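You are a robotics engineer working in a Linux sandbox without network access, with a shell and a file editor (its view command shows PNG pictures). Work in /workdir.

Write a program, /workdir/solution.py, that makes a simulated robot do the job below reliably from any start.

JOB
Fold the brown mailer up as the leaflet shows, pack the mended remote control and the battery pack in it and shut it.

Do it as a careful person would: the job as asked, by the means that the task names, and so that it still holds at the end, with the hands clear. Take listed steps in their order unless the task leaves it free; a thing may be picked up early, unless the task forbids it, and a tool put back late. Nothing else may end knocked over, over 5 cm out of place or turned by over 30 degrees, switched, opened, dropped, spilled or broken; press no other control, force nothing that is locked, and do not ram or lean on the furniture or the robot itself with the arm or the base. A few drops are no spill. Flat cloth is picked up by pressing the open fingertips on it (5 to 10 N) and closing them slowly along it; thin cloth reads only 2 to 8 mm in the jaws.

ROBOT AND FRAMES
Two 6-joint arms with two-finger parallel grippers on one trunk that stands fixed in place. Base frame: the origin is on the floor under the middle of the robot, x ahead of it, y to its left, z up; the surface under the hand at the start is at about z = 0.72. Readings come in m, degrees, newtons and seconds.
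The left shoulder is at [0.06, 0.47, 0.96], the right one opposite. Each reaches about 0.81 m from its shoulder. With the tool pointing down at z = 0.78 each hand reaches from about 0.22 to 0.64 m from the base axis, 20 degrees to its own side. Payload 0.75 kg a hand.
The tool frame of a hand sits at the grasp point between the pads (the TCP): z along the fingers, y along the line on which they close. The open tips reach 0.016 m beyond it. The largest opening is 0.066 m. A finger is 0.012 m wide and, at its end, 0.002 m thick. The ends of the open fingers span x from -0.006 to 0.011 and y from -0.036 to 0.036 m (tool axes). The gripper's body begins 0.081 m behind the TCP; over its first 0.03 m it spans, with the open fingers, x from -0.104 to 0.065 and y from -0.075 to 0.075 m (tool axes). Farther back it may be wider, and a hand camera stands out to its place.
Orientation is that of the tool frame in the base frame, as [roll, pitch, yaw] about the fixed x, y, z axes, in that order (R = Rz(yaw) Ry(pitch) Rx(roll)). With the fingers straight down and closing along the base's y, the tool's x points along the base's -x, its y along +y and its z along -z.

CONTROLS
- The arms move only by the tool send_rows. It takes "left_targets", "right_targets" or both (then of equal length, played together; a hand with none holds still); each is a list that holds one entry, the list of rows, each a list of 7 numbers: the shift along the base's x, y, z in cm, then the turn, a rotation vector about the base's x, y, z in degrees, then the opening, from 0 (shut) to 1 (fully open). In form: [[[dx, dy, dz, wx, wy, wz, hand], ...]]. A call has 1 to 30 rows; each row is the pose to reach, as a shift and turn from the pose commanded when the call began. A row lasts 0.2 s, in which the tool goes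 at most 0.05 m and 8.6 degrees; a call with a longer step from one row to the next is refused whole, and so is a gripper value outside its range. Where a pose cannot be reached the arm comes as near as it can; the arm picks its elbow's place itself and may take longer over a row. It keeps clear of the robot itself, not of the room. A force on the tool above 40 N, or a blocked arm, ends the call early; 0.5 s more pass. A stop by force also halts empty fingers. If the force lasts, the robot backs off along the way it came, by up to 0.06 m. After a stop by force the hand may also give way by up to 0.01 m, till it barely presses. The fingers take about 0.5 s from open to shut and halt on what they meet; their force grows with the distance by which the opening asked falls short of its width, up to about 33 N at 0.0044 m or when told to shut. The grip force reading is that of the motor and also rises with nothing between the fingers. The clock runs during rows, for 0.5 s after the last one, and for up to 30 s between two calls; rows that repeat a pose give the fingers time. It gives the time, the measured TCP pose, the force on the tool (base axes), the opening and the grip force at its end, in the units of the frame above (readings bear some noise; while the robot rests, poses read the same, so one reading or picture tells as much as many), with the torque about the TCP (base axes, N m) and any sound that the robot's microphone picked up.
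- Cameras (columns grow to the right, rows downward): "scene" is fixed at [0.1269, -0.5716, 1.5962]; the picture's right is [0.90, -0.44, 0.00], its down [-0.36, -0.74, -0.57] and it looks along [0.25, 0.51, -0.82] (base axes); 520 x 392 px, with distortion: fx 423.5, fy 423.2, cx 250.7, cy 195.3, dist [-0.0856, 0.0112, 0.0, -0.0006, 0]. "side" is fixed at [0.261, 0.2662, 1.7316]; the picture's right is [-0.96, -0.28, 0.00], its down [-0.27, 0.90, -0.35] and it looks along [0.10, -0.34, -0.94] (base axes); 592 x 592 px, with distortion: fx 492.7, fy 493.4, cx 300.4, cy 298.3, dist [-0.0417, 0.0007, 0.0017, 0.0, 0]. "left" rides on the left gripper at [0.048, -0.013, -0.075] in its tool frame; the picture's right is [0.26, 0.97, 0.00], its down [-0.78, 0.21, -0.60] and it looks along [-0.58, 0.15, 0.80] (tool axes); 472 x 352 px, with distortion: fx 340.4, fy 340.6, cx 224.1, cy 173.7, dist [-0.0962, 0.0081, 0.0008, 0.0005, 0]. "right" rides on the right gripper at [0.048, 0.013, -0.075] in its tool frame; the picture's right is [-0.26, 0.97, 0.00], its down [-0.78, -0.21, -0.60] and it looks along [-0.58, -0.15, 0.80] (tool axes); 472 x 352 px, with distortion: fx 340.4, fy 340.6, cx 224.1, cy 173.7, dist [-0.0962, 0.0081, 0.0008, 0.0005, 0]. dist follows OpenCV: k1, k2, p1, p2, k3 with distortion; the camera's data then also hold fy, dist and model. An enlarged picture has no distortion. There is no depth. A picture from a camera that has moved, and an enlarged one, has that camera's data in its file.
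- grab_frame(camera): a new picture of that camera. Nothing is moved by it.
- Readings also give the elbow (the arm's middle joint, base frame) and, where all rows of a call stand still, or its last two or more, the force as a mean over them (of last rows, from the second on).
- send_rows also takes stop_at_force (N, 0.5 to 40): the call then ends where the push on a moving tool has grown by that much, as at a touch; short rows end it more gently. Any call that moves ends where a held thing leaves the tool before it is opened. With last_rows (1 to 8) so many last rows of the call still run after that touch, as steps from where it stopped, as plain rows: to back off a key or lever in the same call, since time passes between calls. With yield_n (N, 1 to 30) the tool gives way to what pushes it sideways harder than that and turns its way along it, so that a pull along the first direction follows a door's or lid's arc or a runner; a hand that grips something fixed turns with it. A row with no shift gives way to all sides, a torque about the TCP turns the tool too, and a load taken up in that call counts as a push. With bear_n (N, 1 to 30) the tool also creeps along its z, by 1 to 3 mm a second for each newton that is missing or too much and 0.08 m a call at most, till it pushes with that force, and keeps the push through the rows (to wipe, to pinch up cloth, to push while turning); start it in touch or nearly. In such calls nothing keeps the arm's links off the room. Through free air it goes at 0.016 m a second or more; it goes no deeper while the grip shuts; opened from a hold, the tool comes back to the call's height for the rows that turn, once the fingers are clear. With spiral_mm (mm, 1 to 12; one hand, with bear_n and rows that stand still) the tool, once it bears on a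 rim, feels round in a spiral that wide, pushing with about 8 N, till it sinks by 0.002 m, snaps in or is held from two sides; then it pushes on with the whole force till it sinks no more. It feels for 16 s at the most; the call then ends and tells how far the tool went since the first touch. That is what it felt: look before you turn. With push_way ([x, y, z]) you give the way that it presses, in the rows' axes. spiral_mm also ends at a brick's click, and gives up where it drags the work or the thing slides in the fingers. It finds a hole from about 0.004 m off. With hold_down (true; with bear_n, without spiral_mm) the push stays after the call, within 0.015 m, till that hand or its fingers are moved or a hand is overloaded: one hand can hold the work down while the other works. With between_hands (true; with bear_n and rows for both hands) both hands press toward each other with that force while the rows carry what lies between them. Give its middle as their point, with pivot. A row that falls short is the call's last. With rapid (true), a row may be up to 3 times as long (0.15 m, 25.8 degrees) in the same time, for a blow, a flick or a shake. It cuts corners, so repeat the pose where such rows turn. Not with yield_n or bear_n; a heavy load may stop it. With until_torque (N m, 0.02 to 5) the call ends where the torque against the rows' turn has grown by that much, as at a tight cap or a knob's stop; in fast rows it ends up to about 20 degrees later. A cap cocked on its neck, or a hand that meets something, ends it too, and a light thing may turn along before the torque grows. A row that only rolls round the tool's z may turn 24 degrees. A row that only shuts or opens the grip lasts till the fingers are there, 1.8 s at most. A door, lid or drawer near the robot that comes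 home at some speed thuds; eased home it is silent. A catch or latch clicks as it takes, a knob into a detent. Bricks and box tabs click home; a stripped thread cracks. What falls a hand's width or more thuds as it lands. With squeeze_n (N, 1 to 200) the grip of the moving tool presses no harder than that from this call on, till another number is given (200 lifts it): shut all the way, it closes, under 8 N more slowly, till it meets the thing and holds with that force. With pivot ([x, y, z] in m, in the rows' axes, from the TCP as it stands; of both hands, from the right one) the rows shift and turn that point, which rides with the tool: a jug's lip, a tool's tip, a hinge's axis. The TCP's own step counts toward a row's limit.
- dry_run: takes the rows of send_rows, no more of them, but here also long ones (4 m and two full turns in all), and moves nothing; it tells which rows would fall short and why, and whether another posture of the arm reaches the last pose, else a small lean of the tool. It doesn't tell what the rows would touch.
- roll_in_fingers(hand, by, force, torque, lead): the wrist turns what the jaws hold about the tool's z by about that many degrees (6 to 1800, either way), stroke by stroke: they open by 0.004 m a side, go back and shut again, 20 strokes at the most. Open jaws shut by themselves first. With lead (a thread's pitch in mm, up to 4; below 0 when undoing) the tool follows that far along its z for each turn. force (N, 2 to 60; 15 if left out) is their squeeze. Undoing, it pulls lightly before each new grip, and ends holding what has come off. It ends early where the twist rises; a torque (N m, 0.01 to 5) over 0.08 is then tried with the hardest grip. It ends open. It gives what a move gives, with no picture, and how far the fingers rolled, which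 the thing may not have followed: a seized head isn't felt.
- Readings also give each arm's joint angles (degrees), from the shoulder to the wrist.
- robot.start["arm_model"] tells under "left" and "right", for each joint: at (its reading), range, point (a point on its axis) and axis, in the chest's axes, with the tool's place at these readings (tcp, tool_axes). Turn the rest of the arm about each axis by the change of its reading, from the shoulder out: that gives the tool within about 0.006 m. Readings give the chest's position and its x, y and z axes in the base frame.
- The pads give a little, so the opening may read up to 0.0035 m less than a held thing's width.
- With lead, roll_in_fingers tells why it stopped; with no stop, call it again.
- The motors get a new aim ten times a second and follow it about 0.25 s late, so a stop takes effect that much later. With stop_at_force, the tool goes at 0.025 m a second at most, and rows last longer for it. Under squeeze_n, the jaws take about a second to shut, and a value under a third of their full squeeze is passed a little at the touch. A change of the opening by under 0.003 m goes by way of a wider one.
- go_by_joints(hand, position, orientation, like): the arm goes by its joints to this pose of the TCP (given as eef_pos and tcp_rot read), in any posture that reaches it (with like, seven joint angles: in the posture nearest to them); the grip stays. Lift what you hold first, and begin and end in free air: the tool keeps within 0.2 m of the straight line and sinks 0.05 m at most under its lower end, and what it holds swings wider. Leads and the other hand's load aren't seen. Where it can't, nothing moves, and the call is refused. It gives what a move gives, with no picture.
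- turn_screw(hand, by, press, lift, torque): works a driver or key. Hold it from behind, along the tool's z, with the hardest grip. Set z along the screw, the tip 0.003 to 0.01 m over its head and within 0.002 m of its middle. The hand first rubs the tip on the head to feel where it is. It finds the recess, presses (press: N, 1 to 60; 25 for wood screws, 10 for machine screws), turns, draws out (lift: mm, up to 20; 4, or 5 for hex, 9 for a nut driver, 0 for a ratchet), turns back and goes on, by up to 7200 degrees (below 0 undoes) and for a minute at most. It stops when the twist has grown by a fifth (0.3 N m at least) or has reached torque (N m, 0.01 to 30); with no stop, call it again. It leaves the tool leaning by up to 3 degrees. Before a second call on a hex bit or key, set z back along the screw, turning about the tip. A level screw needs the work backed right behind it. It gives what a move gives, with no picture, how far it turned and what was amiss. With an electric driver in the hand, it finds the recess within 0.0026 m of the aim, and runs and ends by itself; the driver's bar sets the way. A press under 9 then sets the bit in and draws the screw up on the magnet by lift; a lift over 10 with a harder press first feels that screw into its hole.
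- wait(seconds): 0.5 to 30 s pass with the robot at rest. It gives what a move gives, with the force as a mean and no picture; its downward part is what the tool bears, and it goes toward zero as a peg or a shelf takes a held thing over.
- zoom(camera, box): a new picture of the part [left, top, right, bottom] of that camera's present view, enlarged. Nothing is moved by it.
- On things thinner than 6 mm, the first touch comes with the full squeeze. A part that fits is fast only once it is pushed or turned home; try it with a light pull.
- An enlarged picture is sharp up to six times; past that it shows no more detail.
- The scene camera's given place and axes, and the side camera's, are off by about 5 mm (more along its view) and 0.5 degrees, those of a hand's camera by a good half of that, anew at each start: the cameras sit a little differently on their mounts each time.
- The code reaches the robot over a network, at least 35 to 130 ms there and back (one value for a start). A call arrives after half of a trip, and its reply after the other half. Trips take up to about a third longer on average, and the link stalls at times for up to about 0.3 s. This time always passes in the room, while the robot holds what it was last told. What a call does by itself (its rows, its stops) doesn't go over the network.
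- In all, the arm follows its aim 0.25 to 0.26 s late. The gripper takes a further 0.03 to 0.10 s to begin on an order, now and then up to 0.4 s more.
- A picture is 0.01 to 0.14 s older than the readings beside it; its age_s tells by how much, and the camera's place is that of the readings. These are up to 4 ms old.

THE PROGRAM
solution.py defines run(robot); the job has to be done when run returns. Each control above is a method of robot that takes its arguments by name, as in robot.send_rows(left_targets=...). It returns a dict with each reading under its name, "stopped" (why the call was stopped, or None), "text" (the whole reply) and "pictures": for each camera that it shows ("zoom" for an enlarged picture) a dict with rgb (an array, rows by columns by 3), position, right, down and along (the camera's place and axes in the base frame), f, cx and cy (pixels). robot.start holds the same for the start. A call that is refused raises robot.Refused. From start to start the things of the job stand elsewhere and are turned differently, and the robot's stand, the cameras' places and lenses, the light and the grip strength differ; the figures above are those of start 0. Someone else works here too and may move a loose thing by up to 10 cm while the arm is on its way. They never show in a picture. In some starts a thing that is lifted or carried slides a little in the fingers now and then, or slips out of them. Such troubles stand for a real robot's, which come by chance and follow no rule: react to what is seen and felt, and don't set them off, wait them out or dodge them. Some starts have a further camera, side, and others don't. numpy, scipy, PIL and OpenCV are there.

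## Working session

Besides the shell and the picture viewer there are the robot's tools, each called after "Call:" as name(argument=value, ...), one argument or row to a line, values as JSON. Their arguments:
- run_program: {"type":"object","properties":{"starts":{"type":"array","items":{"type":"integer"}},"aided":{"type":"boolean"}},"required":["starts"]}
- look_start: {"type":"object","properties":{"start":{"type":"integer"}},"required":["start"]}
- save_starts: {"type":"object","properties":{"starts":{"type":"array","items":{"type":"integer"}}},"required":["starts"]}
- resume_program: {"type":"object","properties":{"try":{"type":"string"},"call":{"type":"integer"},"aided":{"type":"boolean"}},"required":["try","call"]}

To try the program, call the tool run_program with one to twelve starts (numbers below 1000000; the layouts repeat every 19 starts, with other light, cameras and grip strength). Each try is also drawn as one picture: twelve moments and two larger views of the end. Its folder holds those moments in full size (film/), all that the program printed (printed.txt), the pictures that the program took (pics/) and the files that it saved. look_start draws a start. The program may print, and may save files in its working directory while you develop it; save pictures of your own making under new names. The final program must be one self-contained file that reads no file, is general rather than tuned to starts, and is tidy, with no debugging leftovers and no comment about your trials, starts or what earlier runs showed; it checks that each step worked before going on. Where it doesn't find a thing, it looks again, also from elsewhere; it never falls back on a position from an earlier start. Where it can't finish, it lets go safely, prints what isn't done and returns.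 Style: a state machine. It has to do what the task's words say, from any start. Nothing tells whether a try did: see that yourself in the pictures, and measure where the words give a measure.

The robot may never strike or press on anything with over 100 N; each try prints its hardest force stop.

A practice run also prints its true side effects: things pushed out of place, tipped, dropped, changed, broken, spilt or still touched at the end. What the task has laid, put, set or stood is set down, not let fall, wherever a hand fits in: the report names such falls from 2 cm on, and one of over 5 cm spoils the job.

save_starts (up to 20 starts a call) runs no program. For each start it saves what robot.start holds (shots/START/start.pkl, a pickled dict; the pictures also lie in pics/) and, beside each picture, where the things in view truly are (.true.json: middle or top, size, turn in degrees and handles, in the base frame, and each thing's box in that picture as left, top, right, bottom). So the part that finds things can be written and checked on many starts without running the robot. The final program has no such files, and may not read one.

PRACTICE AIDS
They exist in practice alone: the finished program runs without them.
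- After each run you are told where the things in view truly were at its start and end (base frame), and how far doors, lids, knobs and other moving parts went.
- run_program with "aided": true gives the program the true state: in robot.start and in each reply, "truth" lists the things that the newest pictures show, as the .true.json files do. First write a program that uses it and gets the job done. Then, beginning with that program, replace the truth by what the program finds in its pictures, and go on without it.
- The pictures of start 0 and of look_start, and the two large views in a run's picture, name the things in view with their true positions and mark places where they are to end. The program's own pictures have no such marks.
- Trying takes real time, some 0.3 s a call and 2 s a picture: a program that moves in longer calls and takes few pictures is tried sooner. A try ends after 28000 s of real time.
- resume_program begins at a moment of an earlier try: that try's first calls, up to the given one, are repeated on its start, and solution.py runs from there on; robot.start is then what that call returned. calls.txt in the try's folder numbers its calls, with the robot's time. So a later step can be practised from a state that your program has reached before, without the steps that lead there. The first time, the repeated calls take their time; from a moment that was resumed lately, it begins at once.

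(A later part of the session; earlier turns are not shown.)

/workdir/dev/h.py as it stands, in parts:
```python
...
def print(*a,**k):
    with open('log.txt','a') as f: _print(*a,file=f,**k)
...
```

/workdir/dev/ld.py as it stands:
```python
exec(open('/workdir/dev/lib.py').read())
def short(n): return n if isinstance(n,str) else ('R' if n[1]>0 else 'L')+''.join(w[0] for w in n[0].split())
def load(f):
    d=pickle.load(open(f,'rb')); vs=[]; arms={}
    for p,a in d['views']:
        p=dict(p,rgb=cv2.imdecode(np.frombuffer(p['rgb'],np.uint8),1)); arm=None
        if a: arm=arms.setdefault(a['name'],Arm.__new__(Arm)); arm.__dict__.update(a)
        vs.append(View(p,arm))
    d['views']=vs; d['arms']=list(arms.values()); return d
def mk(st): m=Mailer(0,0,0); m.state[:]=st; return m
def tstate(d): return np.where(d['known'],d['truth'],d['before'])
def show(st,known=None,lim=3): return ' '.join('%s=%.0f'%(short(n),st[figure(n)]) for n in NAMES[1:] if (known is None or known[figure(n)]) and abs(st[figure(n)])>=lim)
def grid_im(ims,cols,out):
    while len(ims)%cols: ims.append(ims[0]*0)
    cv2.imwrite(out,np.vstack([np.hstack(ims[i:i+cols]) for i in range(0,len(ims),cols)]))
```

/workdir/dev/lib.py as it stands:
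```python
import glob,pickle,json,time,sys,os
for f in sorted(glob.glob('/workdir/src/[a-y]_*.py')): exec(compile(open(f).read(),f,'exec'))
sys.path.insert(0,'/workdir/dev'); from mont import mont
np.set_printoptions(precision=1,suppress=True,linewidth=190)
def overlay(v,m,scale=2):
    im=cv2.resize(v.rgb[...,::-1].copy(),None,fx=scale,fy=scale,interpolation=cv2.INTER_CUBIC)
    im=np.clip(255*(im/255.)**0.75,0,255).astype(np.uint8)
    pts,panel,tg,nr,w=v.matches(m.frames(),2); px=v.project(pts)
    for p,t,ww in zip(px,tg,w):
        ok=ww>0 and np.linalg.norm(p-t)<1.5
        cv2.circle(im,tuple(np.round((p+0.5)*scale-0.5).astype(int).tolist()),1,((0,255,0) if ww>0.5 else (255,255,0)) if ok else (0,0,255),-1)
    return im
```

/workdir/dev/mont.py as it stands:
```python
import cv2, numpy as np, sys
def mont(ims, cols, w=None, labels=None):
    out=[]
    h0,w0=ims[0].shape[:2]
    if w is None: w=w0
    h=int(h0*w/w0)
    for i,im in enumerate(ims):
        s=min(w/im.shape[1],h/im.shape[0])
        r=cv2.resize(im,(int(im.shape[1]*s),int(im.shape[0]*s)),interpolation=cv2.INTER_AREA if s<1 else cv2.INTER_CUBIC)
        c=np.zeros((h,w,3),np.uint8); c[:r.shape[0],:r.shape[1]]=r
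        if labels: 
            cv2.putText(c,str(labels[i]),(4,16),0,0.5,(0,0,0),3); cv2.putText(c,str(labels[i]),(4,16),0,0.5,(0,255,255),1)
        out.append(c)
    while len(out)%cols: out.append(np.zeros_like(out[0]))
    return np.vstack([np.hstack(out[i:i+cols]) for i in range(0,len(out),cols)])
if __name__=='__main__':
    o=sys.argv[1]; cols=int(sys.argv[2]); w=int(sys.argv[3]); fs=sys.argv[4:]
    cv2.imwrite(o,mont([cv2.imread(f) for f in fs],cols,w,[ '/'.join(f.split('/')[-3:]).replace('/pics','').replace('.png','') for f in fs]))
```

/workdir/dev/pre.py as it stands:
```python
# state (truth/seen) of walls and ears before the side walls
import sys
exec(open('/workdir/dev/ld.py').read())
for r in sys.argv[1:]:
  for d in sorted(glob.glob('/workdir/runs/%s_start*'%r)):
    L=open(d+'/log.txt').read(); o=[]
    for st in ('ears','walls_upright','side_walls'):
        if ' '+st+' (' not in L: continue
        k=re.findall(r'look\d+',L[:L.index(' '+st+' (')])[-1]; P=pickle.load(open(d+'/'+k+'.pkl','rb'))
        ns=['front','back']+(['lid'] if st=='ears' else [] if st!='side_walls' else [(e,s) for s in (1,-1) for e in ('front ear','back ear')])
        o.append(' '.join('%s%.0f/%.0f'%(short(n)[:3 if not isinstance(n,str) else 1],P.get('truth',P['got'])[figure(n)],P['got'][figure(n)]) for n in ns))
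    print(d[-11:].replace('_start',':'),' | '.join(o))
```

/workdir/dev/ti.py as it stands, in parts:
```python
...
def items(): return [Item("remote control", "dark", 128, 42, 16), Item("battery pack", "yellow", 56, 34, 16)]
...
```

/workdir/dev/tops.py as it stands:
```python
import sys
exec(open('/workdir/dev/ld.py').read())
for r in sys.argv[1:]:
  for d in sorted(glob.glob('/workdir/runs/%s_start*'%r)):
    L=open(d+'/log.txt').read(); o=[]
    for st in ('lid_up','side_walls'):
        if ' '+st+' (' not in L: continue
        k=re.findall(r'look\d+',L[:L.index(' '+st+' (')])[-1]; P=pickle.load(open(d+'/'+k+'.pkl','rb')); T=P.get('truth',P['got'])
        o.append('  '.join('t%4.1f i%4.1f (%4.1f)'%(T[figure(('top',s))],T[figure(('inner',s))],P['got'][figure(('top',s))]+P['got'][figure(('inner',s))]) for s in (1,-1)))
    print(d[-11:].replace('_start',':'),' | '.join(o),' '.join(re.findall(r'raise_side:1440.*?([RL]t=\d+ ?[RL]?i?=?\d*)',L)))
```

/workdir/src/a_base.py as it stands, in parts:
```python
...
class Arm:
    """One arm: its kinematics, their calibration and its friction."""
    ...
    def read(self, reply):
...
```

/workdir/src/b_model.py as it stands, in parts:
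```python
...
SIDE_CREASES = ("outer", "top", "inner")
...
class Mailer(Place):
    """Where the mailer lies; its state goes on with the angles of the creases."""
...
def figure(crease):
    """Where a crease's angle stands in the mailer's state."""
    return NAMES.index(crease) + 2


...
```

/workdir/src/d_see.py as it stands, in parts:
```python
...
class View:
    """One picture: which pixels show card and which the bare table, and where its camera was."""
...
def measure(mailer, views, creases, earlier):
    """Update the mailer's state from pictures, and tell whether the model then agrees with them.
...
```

Call:
resume_program(
  try="094_start42",
  call=399,
  aided=true,
)

```text
start 42: the program ran to its end; ended at 939 s after 36 calls; force stops 0; side effects: none; picture: runs/099_start42/film.png
truly, at the start (base frame, m): brown mailer middle [0.281, 0.007, 0.721], turned -89.0 degrees; mended remote control middle [0.332, -0.328, 0.728], turned -115.0 degrees; brown mailer inside top [0.285, 0.007, 0.723], turned -89.0 degrees; battery pack middle [0.486, -0.394, 0.728], turned -116.0 degrees; brown mailer back wall middle [0.37, 0.008, 0.721], turned to -0.0 degrees (shut 90.0, open 0.0); brown mailer front wall middle [0.192, 0.005, 0.721], turned to 0.0 degrees (shut 90.0, open 0.0); brown mailer right outer wall middle [0.283, -0.122, 0.721], turned to -0.0 degrees (shut 90.0, open 0.0); brown mailer left outer wall middle [0.279, 0.136, 0.721], turned to -0.0 degrees (shut 90.0, open 0.0); brown mailer right back ear middle [0.371, -0.113, 0.721], turned to 0.0 degrees (shut 90.0, open 0.0); brown mailer left back ear middle [0.367, 0.129, 0.721], turned to 0.0 degrees (shut 90.0, open 0.0); brown mailer right front ear middle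 [0.194, -0.116, 0.721], turned to -0.0 degrees (shut 90.0, open 0.0); brown mailer left front ear middle [0.191, 0.126, 0.721], turned to -0.0 degrees (shut 90.0, open 0.0); brown mailer right wall top middle [0.283, -0.156, 0.721], turned to 0.0 degrees (shut 90.0, open 0.0); brown mailer left wall top middle [0.278, 0.169, 0.721], turned to 0.0 degrees (shut 90.0, open 0.0); brown mailer lid middle [0.458, 0.009, 0.721], turned to -0.0 degrees (shut 90.0, open 0.0); brown mailer right inner wall middle [0.284, -0.19, 0.721], turned to 0.0 degrees (shut 90.0, open 0.0)
truly, at the end (base frame, m): brown mailer middle [0.365, 0.002, 0.721], turned -88.0 degrees; mended remote control middle [0.351, 0.008, 0.731], turned -177.0 degrees; brown mailer inside top [0.369, 0.002, 0.723], turned -88.0 degrees; battery pack middle [0.4, 0.004, 0.731], turned 91.0 degrees; brown mailer left wall top middle [0.362, 0.097, 0.783], turned to 82.5 degrees (shut 90.0, open 0.0); brown mailer right wall top middle [0.368, -0.093, 0.783], turned to 85.3 degrees (shut 90.0, open 0.0); brown mailer left outer wall middle [0.362, 0.1, 0.752], turned to 89.6 degrees (shut 90.0, open 0.0); brown mailer left lid wing middle [0.363, 0.088, 0.758], turned to 92.9 degrees (shut 90.0, open 0.0); brown mailer left inner wall middle [0.363, 0.093, 0.753], turned to 96.8 degrees (shut 90.0, open 0.0); brown mailer right outer wall middle [0.369, -0.097, 0.752], turned to 89.6 degrees (shut 90.0, open 0.0); brown mailer right lid wing middle [0.368, -0.084, 0.758], turned to 93.5 degrees (shut 90.0, open 0.0); brown mailer right inner wall middle [0.368, -0.089, 0.753], turned to 94.0 degrees (shut 90.0, open 0.0); brown mailer lid middle [0.366, 0.002, 0.78], turned to 91.0 degrees (shut 90.0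, open 0.0); brown mailer front wall middle [0.305, 0.0, 0.752], turned to 88.0 degrees (shut 90.0, open 0.0); brown mailer tuck flap middle [0.309, 0.0, 0.751], turned to 88.5 degrees (shut 90.0, open 0.0); brown mailer back wall middle [0.424, 0.004, 0.752], turned to 91.3 degrees (shut 90.0, open 0.0)
truly, parts that move: brown mailer back wall turns from 90 (shut) to 0 (open) degrees: -0 at the start, -0 to 91.3 on the way, 91.3 at the end; brown mailer front wall turns from 90 (shut) to 0 (open) degrees: 0 at the start, 0 to 88 on the way, 88 at the end; brown mailer right outer wall turns from 90 (shut) to 0 (open) degrees: -0 at the start, -0 to 89.6 on the way, 89.6 at the end; brown mailer left outer wall turns from 90 (shut) to 0 (open) degrees: -0 at the start, -0 to 89.6 on the way, 89.6 at the end; brown mailer right back ear turns from 90 (shut) to 0 (open) degrees: 0 at the start, 0 to 89.5 on the way, 89.5 at the end; brown mailer left back ear turns from 90 (shut) to 0 (open) degrees: 0 at the start, 0 to 89.6 on the way, 89.5 at the end; brown mailer right front ear turns from 90 (shut) to 0 (open) degrees: -0 at the start, -0 to 89.5 on the way, 89.5 at the end; brown mailer left front ear turns from 90 (shut) to 0 (open) degrees: -0 at the start, -0 to -0 on the way, -0 at the end
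look01 886s [366.7  -1.  -91. ] front=88 back=84 lid=8 flap=51 Rfe=90 Rw=94 Ro=90 Rt=80 Ri=99 Lbe=90 Lw=93 Lo=90 Lt=82 Li=97 | err [ 0.2 -0.2  0.2]  q0.90 
-- m1 shut (call 9)
   lid:1656 r [-0.4  0.4  0.4] F [-1.  1. 14.] op 39 | o [-0.5  1.   0.9] [ 0.  1. -2.] box [ 0.4 -0.2 -0.2] fr=88 ba=84 li=8 fl=51 tip [ 19. 209.]
   lid:1635 l [-0.9  1.9  3.5] F [1. 1. 3.] op 37 | o [-0.7  0.3  0.3] [-3.  1. 15.] box [ 0.3 -0.3 -0.1] fr=88 ba=87 li=36 fl=117 tip [-27. 111.]
   lid:1641 l [-1.2  0.8  1.7] F [ 3.  1. -0.] op 33 | o [-0.8  0.2  0.2] [-1.  1. 13.] box [-0.1 -1.   0.4] fr=88 ba=88 li=45 fl=126 tip [-28.  92.]
   lid:1641 l [-2.2 -1.7 -1. ] F [ 1. -2.  4.] op 37 | o [-0.8  0.2  0.1] [-3.  2. 14.] box [-0.4 -1.9  0.8] fr=88 ba=91 li=54 fl=126 tip [-34.  73.]
   lid:1641 l [-2.7  3.2  5. ] F [1. 1. 7.] op 40 | o [-0.7  0.2 -0. ] [-2. -0. 15.] box [-0.6 -2.1  0.9] fr=88 ba=91 li=60 fl=126 tip [-35.  62.]
   STOP shut_lid>lower_lid row 3 (left hand): the held thing left the tool
   STOP shut_lid>lower_lid ft hand): the held thing left the tool
   lid:1647 l [-5.3  5.  -0.5] F [1. 4. 6.] op 66 | o [-0.4 -0.5  0.4] [-0. -1. 10.] box [-0.6  1.   1.5] fr=88 ba=91 li=75 fl=100 tip [-57.  35.]
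   lid:1663 r [-2.5  1.7  6.4] F [-2.  2. -2.] op 40 | o [-5.4  0.3 -4.3] [-1.  0.  3.] box [-2.3 -0.4  2.4] fr=88 ba=91 li=79 fl=98 tip [-56.  28.]
   lid:1667 l [-3.4 -1.6 -1.8] F [-0. -1. 13.] op 66 | o [-2.2  0.6  6.4] [-2.  2. -3.] box [-2.3 -0.2  2.5] fr=88 ba=91 li=91 fl=88 tip [-55.   3.]
   lid:1669 l [-2.4 -0.4  1. ] F [ 2.  2. -2.] op 66 | o [-1.7  0.3  7. ] [-2.  2. -1.] box [-2.2 -0.2  2.5] fr=88 ba=91 li=91 fl=50? tip [-90.  15.]
look02 936s [366.7   1.  -88.3] back=91 lid=91 flap=88 Rbe=90 Rw=94 Rt=85 Ri=94 Lw=93 | err [-0.2  0.8 -0.2] lid=-5 Rbe=-89 Rw=-4 Ro=5 Rt=-5 Ri=5 q0.88 
The mailer is folded, packed and shut.
```

```bash
cd /workdir && grep -E "wait|grab|joints" runs/094_start46/calls.txt | awk '{print $1,substr($4,1,1)}' | tr '\n' ' '; echo; cd runs/094_start46/pics; ls *.png | tail -n +22 | tr '\n' ' '; cd /workdir; python3 dev/tops.py 092; python3 dev/pre.py 092; python3 dev/tops.py 090;  python3 dev/pre.py 090
```

```text
2 g 3 g 4 g 5 g 6 g 8 g 9 g 11 g 12 g 14 g 15 g 17 g 18 g 20 g 21 g 23 g 24 g 26 g 27 g 29 g 30 g 34 g 35 g 43 g 44 g 48 g 49 g 60 g 61 g 72 g 73 g 89 g 90 g 94 g 95 g 106 g 107 g 115 w 119 g 120 g 130 w 134 g 135 g 142 w 146 w 150 g 151 g 160 w 165 w 169 g 170 g 176 w 180 g 181 g 195 g 196 g 197 g 208 g 209 g 216 g 217 g 225 w 228 g 244 g 245 g 263 g 264 g 280 g 281 g 302 g 303 g 321 g 322 g 
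033_left.png 034_right.png 039_left.png 040_right.png 051_left.png 052_right.png 057_left.png 058_right.png 072_left.png 073_right.png 087_left.png 088_right.png 109_left.png 110_right.png 115_left.png 116_right.png 129_left.png 130_right.png 144_left.png 145_right.png 162_left.png 163_right.png 181_left.png 182_right.png 203_left.png 204_right.png 216_left.png 217_right.png 233_left.png 234_right.png 246_left.png 247_right.png 255_left.png 256_right.png 268_right.png 285_left.png 286_right.png 306_left.png 307_right.png 324_left.png 325_right.png 347_left.png 348_right.png 367_left.png 368_right.png 092:31 t16.2 i-0.7 (16.2)  t16.9 i-0.7 (17.0) | t16.1 i-0.5 (14.4)  t16.2 i-0.7 (15.7) 
092:35 t13.1 i-1.2 (12.2)  t10.1 i-1.1 (10.9) | t10.2 i-0.6 (10.4)  t10.5 i-0.5 (11.7) 
092:36  
092:38 t15.3 i-1.1 (13.0)  t17.9 i-0.6 (17.9) | t14.9 i-0.5 (13.0)  t16.2 i-0.9 (15.6) 
092:39 t13.8 i-1.0 (12.4)  t14.9 i-1.1 (15.3) | t13.8 i-0.5 (12.4)  t14.8 i-0.5 (15.5) 
092:40 t15.4 i-0.9 (14.0)  t15.2 i-1.0 (16.0) | t15.3 i-0.6 (11.6)  t15.1 i-0.5 (12.0) 
092:31 f86/86 b82/82 l11/12 | f81/81 b77/77 | f87/86 b83/83 Rfe88/88 Rbe91/91 Lfe87/87 Lbe89/91
092:35 f83/83 b82/83 l12/11 | f77/77 b77/77 | f83/83 b82/83 Rfe87/87 Rbe93/93 Lfe87/86 Lbe91/92
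092:36 
092:38 f86/85 b82/82 l12/12 | f80/80 b78/79 | f87/86 b83/83 Rfe91/91 Rbe91/91 Lfe90/91 Lbe88/88
092:39 f86/86 b83/83 l12/12 | f82/82 b77/78 | f87/87 b82/83 Rfe89/88 Rbe90/90 Lfe88/88 Lbe90/92
092:40 f85/86 b82/82 l12/12 | f81/82 b77/78 | f86/87 b83/83 Rfe87/87 Rbe91/91 Lfe89/89 Lbe90/91
090:19 t10.5 i-1.2 (10.0)  t14.3 i-1.1 (14.4) | t10.8 i-0.6 ( 9.4)  t14.2 i-0.5 (12.7) 
090:20 t10.7 i-1.1 (11.0)  t 8.0 i-1.1 ( 9.7) | t11.0 i-0.5 (11.0)  t 8.5 i-0.5 (10.7) 
090:21 t12.5 i-0.9 (11.6)  t12.4 i-1.0 (13.6) | t12.6 i-0.5 (10.6)  t12.5 i-0.4 (12.4) 
090:23 t13.4 i-1.1 (10.6)  t 9.9 i-1.0 (12.3) | t13.3 i-0.6 (12.2)  t10.1 i-0.6 (10.5) 
090:30 t11.1 i-1.1 (10.4)  t11.7 i-1.1 (12.8) | t11.3 i-0.6 (10.0)  t11.8 i-0.6 (13.0) 
090:31 t 8.0 i-1.1 ( 8.0)  t 7.4 i-1.2 ( 8.5) | t 8.4 i-0.6 ( 8.6)  t 7.9 i-0.6 ( 9.3) 
090:32 t11.9 i-1.0 (11.6)  t11.5 i-1.1 (12.7) | t12.0 i-0.5 (10.0)  t11.6 i-0.5 ( 9.4) 
090:35 t13.0 i-1.2 (12.1)  t 7.0 i-1.1 ( 8.5) | t13.0 i-0.7 (12.5)  t 7.6 i-0.6 ( 8.5) 
090:41 t15.1 i-0.8 (13.0)  t 9.2 i-1.2 ( 9.5) | t15.0 i-0.5 (11.0)  t 9.6 i-0.5 (10.6) 
090:45 t 9.1 i-1.2 ( 8.0)  t11.9 i-1.1 (13.5) | t 9.5 i-0.6 ( 8.6)  t12.0 i-0.6 (11.7) 
090:19 f85/85 b83/82 l12/12 | f79/79 b78/79 | f86/86 b83/83 Rfe87/87 Rbe90/90 Lfe87/88 Lbe89/90
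090:20 f85/85 b82/83 l12/12 | f80/80 b77/78 | f85/85 b82/83 Rfe89/89 Rbe92/92 Lfe88/88 Lbe89/91
090:21 f85/85 b83/83 l12/12 | f80/81 b78/79 | f85/85 b82/83 Rfe90/90 Rbe92/92 Lfe89/90 Lbe88/89
090:23 f83/83 b82/83 l13/13 | f80/80 b77/77 | f84/84 b83/82 Rfe90/91 Rbe91/91 Lfe87/88 Lbe90/90
090:30 f85/85 b82/82 l12/12 | f81/81 b77/77 | f86/86 b82/83 Rfe88/88 Rbe92/92 Lfe90/89 Lbe88/90
090:31 f83/83 b82/82 l12/12 | f80/80 b77/77 | f84/84 b82/83 Rfe87/87 Rbe96/96 Lfe88/88 Lbe90/92
090:32 f87/87 b83/83 l11/11 | f83/83 b68/69 | f88/88 b83/84 Rfe88/88 Rbe86/86 Lfe89/89 Lbe85/86
090:35 f84/84 b82/83 l12/12 | f79/79 b65/67 | f85/84 b82/83 Rfe88/88 Rbe87/87 Lfe89/89 Lbe83/85
090:41 f85/85 b82/82 l12/12 | f80/80 b77/78 | f85/86 b82/83 Rfe88/88 Rbe91/91 Lfe88/88 Lbe87/87
090:45 f85/85 b82/83 l12/12 | f81/81 b77/78 | f85/86 b83/83 Rfe87/87 Rbe90/90 Lfe87/87 Lbe89/90
```

```bash
cd /workdir/runs/094_start46/pics; python3 /workdir/dev/mont.py /workdir/view/m46.png 3 470 052_right.png 073_right.png 217_right.png 234_right.png 247_right.png 256_right.png 268_right.png 286_right.png 307_right.png; cat ../printed.txt; cd /workdir; for r in runs/089_* runs/090_* runs/092_*; do echo -n "${r:5}: "; grep -A12 -- '-- m.* side_walls' $r/log.txt | grep '^look' | sed 's/|.*//' | grep -oE '[RL]o=[0-6][0-9]? [RL]t=[0-9-]+ [RL]i=[0-9-]+' | tr '\n' ';'; echo; done
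```

```text
Not done: could not lock the right side wall; the steps from 'side walls' on are left.
089_start24: 
089_start25: 
089_start27: 
089_start28: 
089_start29: 
089_start33: 
089_start34: 
089_start37: 
090_start19: 
090_start20: 
090_start21: 
090_start23: 
090_start30: 
090_start31: Ro=52 Rt=35 Ri=72;Ro=52 Rt=35 Ri=72;
090_start32: 
090_start35: Lo=0 Lt=8 Li=30;Lo=52 Lt=34 Li=70;Lo=52 Lt=35 Li=70;Lo=52 Lt=36 Li=70;
090_start41: 
090_start45: 
092_start31: 
092_start35: 
092_start36: 
092_start38: 
092_start39: 
092_start40: 
```

View /workdir/view/m46.png

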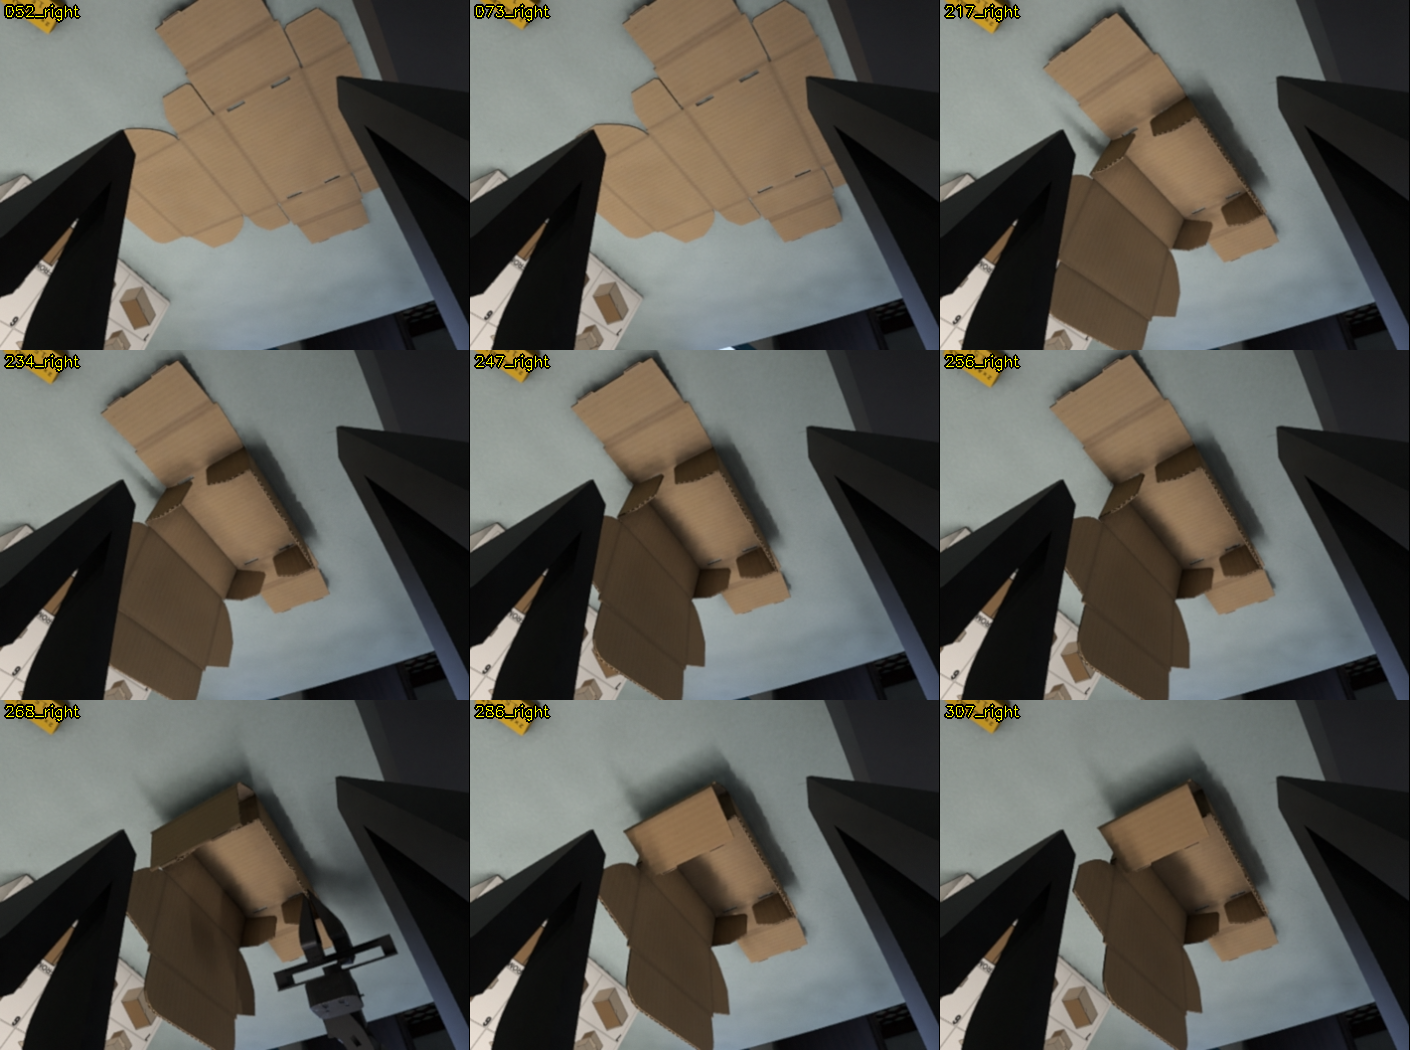

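```bash
cd /workdir && cat > /tmp/k.py <<'EOF'
import sys,json,glob
exec(open('/workdir/dev/ld.py').read())
from PIL import Image
for r in sorted(glob.glob('/workdir/runs/08[5-9]_*')+glob.glob('/workdir/runs/09[0-2]_*')):
    out=[]
    for f in sorted(glob.glob(r+'/look*.pkl')):
        d=pickle.load(open(f,'rb'))
        if len(d['views'])==1 and 'truth' in d:
            s=d['creases'][0][1]; n='right' if s>0 else 'left'
            out.append('%s %s / %s'%(n[0],[round(d['T'][n+' '+k]['now']) for k in ('outer wall','wall top','inner wall')],[round(d['got'][figure(c)]) for c in d['creases']]))
    if out: print(r[-11:],*out)
Dd='/workdir/runs/094_start46'; S=pickle.load(open(Dd+'/mark99.pkl','rb')); arms={}
for n,a in S['arms'].items(): arms[n]=Arm.__new__(Arm); arms[n].__dict__.update(a)
def V(f): p=json.load(open(Dd+'/pics/'+f+'.json')); p['rgb']=np.array(Image.open(Dd+'/pics/'+f+'.png').convert('RGB')); return View(p,arms[f[4:]])
m=Mailer(317,0,-90); m['top',1]=m['top',-1]=12
print(measure(m,[V('087_left'),V('088_right')],[('top',1),('top',-1)],m.state.copy()),m.state[:3],show(m.state,lim=0.6))
m.state[:3]=381,0,-90
for k in ['front','back']+[(e,s) for e in('front ear','back ear') for s in(1,-1)]: m[k]=85
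for a,b in (('233_left','234_right'),('246_left','247_right'),('255_left','256_right')):
    print(measure(m,[V(a),V(b)],['front','back','lid'],m.state.copy()),m.state[:3],show(m.state,lim=0.6))
m['outer',1]=m['top',1]=50
print(measure(m,[V('268_right')],[(c,1) for c in SIDE_CREASES],m.state.copy()),m.state[:3],show(m.state,lim=0.6))
EOF
python3 /tmp/k.py; cat /tmp/kink.py
```

```text
/085_start1 r [50, 44, 6] / [50, 26, 27] l [47, 42, 2] / [47, 42, 4]
085_start11 r [50, 35, 14] / [50, 37, 13] l [50, 42, 2] / [49, 45, 0]
085_start12 r [50, 42, 5] / [50, 49, -4] l [50, 45, 2] / [48, 48, -2]
085_start13 r [50, 41, 6] / [49, 45, 2] l [49, 44, 2] / [47, 41, 7]
085_start14 r [50, 42, 2] / [49, 24, 21] l [49, 35, 2] / [50, -1, 40]
/085_start2 r [50, 38, 10] / [51, 47, 1] l [50, 44, 2] / [49, 45, 0]
/085_start4 r [50, 40, 7] / [50, 50, -4] l [50, 45, 2] / [50, 2, 49]
/086_start0 r [50, 45, 2] / [48, 50, 0] l [50, 48, 2] / [48, 17, 41]
/087_start0 r [50, 46, 2] / [49, 53, -3] l [50, 49, 2] / [49, 53, -2]
088_start22 r [50, 43, 3] / [49, 48, -1] l [49, 45, 2] / [47, 44, 7]
088_start24 r [50, 38, 9] / [50, 50, -2]
088_start25 r [0, 14, 22] / [-2, 33, 3] r [48, 23, 29] / [48, 28, 25]
088_start26 r [49, 41, 3] / [49, 31, 16] l [50, 44, 2] / [49, 42, 7]
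088_start27 r [46, 45, 2] / [45, 31, 17] l [49, 43, 2] / [69, 6, 0]
088_start28 r [50, 42, 6] / [50, 50, -1] l [50, 38, 8] / [48, 40, 9]
089_start24 r [50, 37, 11] / [50, 50, -1] l [50, 42, 6] / [51, 0, 51]
089_start25 r [50, 41, 6] / [50, 39, 11] l [50, 44, 6] / [48, 51, 1]
089_start27 r [50, 42, 6] / [50, 51, -3] l [50, 43, 3] / [64, 11, 5]
089_start28 r [50, 43, 8] / [50, 51, 2] l [50, 46, 6] / [48, 48, 6]
089_start29 r [48, 44, 4] / [48, 51, -1] l [48, 46, 2] / [49, -1, 50]
089_start33 r [50, 40, 9] / [50, 24, 27] l [50, 44, 2] / [50, 50, -4]
089_start34 r [50, 42, 6] / [50, 46, 3] l [49, 34, 2] / [48, 26, 14]
089_start37 r [50, 36, 12] / [50, 42, 7] l [50, 43, 4] / [49, 45, 2]
090_start19 r [50, 41, 6] / [50, 51, -4] l [50, 42, 7] / [48, 46, 6]
090_start20 r [50, 41, 6] / [50, 37, 8] l [50, 42, 7] / [51, 3, 48]
090_start21 r [50, 34, 16] / [50, 47, 3] l [50, 45, 2] / [51, 1, 49]
090_start23 r [50, 42, 4] / [50, 43, 5] l [50, 44, 3] / [54, 0, 42]
090_start30 r [49, 41, 6] / [49, 37, 13] l [48, 44, 2] / [49, 45, 1]
090_start31 r [0, 9, 26] / [-2, 30, 4] r [48, 15, 39] / [49, 11, 45]
090_start32 r [47, 45, 2] / [47, 29, 20] l [50, 41, 3] / [51, -2, 48]
090_start35 r [49, 40, 4] / [49, 29, 15] l [0, 8, 30] / [-1, 31, 2] l [48, 10, 32] / [45, 30, 13]
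090_start41 r [50, 36, 12] / [49, 32, 19] l [49, 43, 5] / [49, -1, 52]
090_start45 r [49, 42, 7] / [50, 46, 3] l [50, 42, 8] / [48, 48, 3]
091_start31 r [42, 15, 44] / [39, 29, 32]
092_start31 r [49, 43, 3] / [49, 48, -1] l [50, 42, 2] / [51, 0, 46]
092_start35 r [50, 42, 6] / [51, 9, 42] l [49, 44, 3] / [49, 49, 0]
092_start38 r [50, 44, 4] / [50, 48, 1] l [50, 46, 2] / [51, 0, 48]
092_start39 r [50, 42, 7] / [49, 48, 2] l [50, 44, 2] / [49, 46, 1]
092_start40 r [50, 42, 6] / [50, 47, 3] l [50, 43, 2] / [51, -1, 49]
True [309.8   0.8 -92. ] Rt=13 Lt=17
True [387.3   0.8 -91.6] front=86 back=64 lid=10 flap=2 Rfe=88 Rbe=86 Rw=-2 Ro=1 Rt=12 Ri=-1 Lfe=87 Lbe=84 Lw=-1 Lo=1 Lt=15 Li=-1
True [394.3  -2.1 -94.2] front=86 back=76 lid=11 Rfe=89 Rbe=87 Rw=-3 Ro=1 Rt=12 Ri=-1 Lfe=89 Lbe=85 Lw=-3 Lo=1 Lt=15 Li=-1
True [374.5  -0.5 -92.4] front=85 back=75 lid=10 Rfe=89 Rbe=87 Rw=-3 Ro=1 Rt=11 Ri=-1 Lfe=90 Lbe=84 Lw=-4 Lo=2 Lt=14 Li=-1
True [374.4   4.7 -91.1] front=89 back=75 lid=13 flap=-1 Rfe=89 Rbe=88 Rw=-2 Ro=49 Rt=50 Ri=-2 Lfe=90 Lbe=85 Lw=-3 Lo=2 Lt=14 Li=-1
@fin
def run(robot):
    job,state=setup(robot); job.attempts['lock the right side wall']=2; job.attempts['lock the left side wall']=9; job.run(state)
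```

```bash
cd /workdir && python3 - <<'EOF'
s=open('/tmp/k.py').read()
exec(s[:s.index('for r in sorted')]+s[s.index("Dd="):s.index("m=Mailer")])
m=Mailer(381,0,-90); m['top',1]=m['top',-1]=12; m['front']=85; m['back']=82
def M(a,b,c): print(a,measure(m,[V(a+'_left'),V(b+'_right')],c,m.state.copy()),m.state[:3],show(m.state,lim=2))
M('162','163',['back','lid'])
m['front ear',1]=m['back ear',1]=85
M('181','182',['front','back',('back ear',1),('front ear',1)])
m['front ear',-1]=m['back ear',-1]=85
M('203','204',['front','back',('back ear',-1),('front ear',-1)])
M('216','217',['front','back'])
M('233','234',['front','back'])
M('246','247',['front','back'])
EOF
sed -n 182,218p runs/094_start46/calls.txt | tr '\n' ';'; for s in 32 35; do echo; grep -A9 -- '-- m.* ears' runs/090_start$s/log.txt | cut -c1-150; done; cd runs/094_start46/pics; python3 /workdir/dev/mont.py /workdir/view/m46.png 3 470 162_left.png 181_left.png 203_left.png 216_left.png 233_left.png 246_left.png
```

```text
162 True [378.1   3.1 -87.7] front=85 back=82 lid=14 Rfe=-6 Rw=-3 Rt=12 Lfe=-6 Lw=-3 Lt=13
181 True [377.7   4.3 -87.9] front=82 back=67 lid=12 Rfe=89 Rbe=86 Rw=-2 Rt=11 Lfe=-7 Lw=-3 Lt=13
203 True [380.    3.4 -88.6] front=81 back=66 lid=11 Rfe=89 Rbe=86 Rw=-3 Rt=11 Lfe=90 Lbe=78 Lw=-3 Lt=13
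216 True [381.8   3.1 -89.1] front=81 back=62 lid=11 Rfe=89 Rbe=86 Rw=-2 Rt=11 Lfe=90 Lbe=83 Lw=-2 Lt=12
233 True [387.3   0.7 -91.6] front=86 back=64 lid=11 flap=2 Rfe=89 Rbe=86 Rw=-2 Rt=11 Lfe=90 Lbe=84 Lt=12
246 True [394.4  -2.2 -94.2] front=86 back=76 lid=11 Rfe=89 Rbe=87 Rw=-3 Rt=11 Lfe=91 Lbe=85 Lw=-3 Lt=12
182 404.1 s send_rows;183 405.4 s send_rows;184 406.2 s send_rows;185 408.8 s send_rows;186 409.6 s send_rows;187 415.9 s send_rows;188 421.7 s send_rows;189 422.6 s send_rows;190 423.4 s send_rows;191 424.4 s send_rows;192 430.1 s send_rows;193 431.9 s send_rows;194 437.1 s send_rows;195 438.0 s go_by_joints;196 438.1 s grab_frame;197 438.2 s grab_frame;198 442.4 s send_rows;199 443.6 s send_rows;200 444.4 s send_rows;201 450.7 s send_rows;202 451.5 s send_rows;203 452.6 s send_rows;204 453.4 s send_rows;205 459.1 s send_rows;206 460.9 s send_rows;207 466.1 s send_rows;208 466.3 s grab_frame;209 466.4 s grab_frame;210 469.5 s send_rows;211 470.3 s send_rows;212 471.1 s send_rows;213 471.9 s send_rows;214 475.6 s send_rows;215 478.0 s send_rows;216 478.1 s grab_frame;217 478.3 s grab_frame;218 481.2 s send_rows;
-- m13 ears (call 144)
look14 332s [384.9   0.3 -88.2] front=83 back=67 Rfe=88 Rbe=84 | err [-1.3  0.4 -0.1]  q0.97 
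look15 388s [385.6   0.6 -88.6] front=83 back=68 Lfe=89 Lbe=85 | err [-0.6 -0.2 -0. ]  q0.97 
-- m16 walls_upright (call 179)
look16 424s [383.7   0.8 -88. ] front=88 back=83 | err [-0.6  0.  -0. ] Rw=-4 q0.97 
-- m18 side_walls (call 191)
look17 450s [384.4   9.2 -86.6] Ro=47 | err [-0.6  1.4 -0. ]  q0.89 
   TEXT heard: click, click
look18 477s [385.3   9.4 -86.6] back=84 Ro=90 Rt=80 | err [-0.7 -0.3 -0.1] Rw=-4 q0.95 
look19 503s [390.4   1.1 -87.8] Rbe=90 Ri=99 Lo=50 | err [-0.5 -2.   0.2] Rbe=-4 q0.79 

-- m13 ears (call 157)
look15 325s [386.5   1.8 -88.1] front=81 back=68 Rfe=88 | err [-0.9 -0.   0. ]  q0.99 
look16 383s [385.9   1.3 -88. ] front=79 back=65 Rbe=85 Lfe=89 Lbe=83 | err [-0.3 -0.7 -0.1]  q0.99 
-- m16 walls_upright (call 195)
look17 421s [383.9   1.6 -87.3] front=85 back=82 | err [-0.1 -1.1  0. ] Rw=-4 q0.98 
-- m18 side_walls (call 210)
look18 449s [381.5   5.6 -86.1] front=89 Ro=49 | err [ 0.2  0.6 -0.1] Li=4 q0.91 
   TEXT heard: click, click
look19 477s [381.5   6.  -86.1] back=84 Ro=90 Rt=79 | err [-0.4 -0.7 -0. ]  q0.98 
look20 503s [386.8   1.7 -87.3] Rbe=90 Ri=100 | err [-0.1 -3.2  0.1] Ro=5 q0.86 
```

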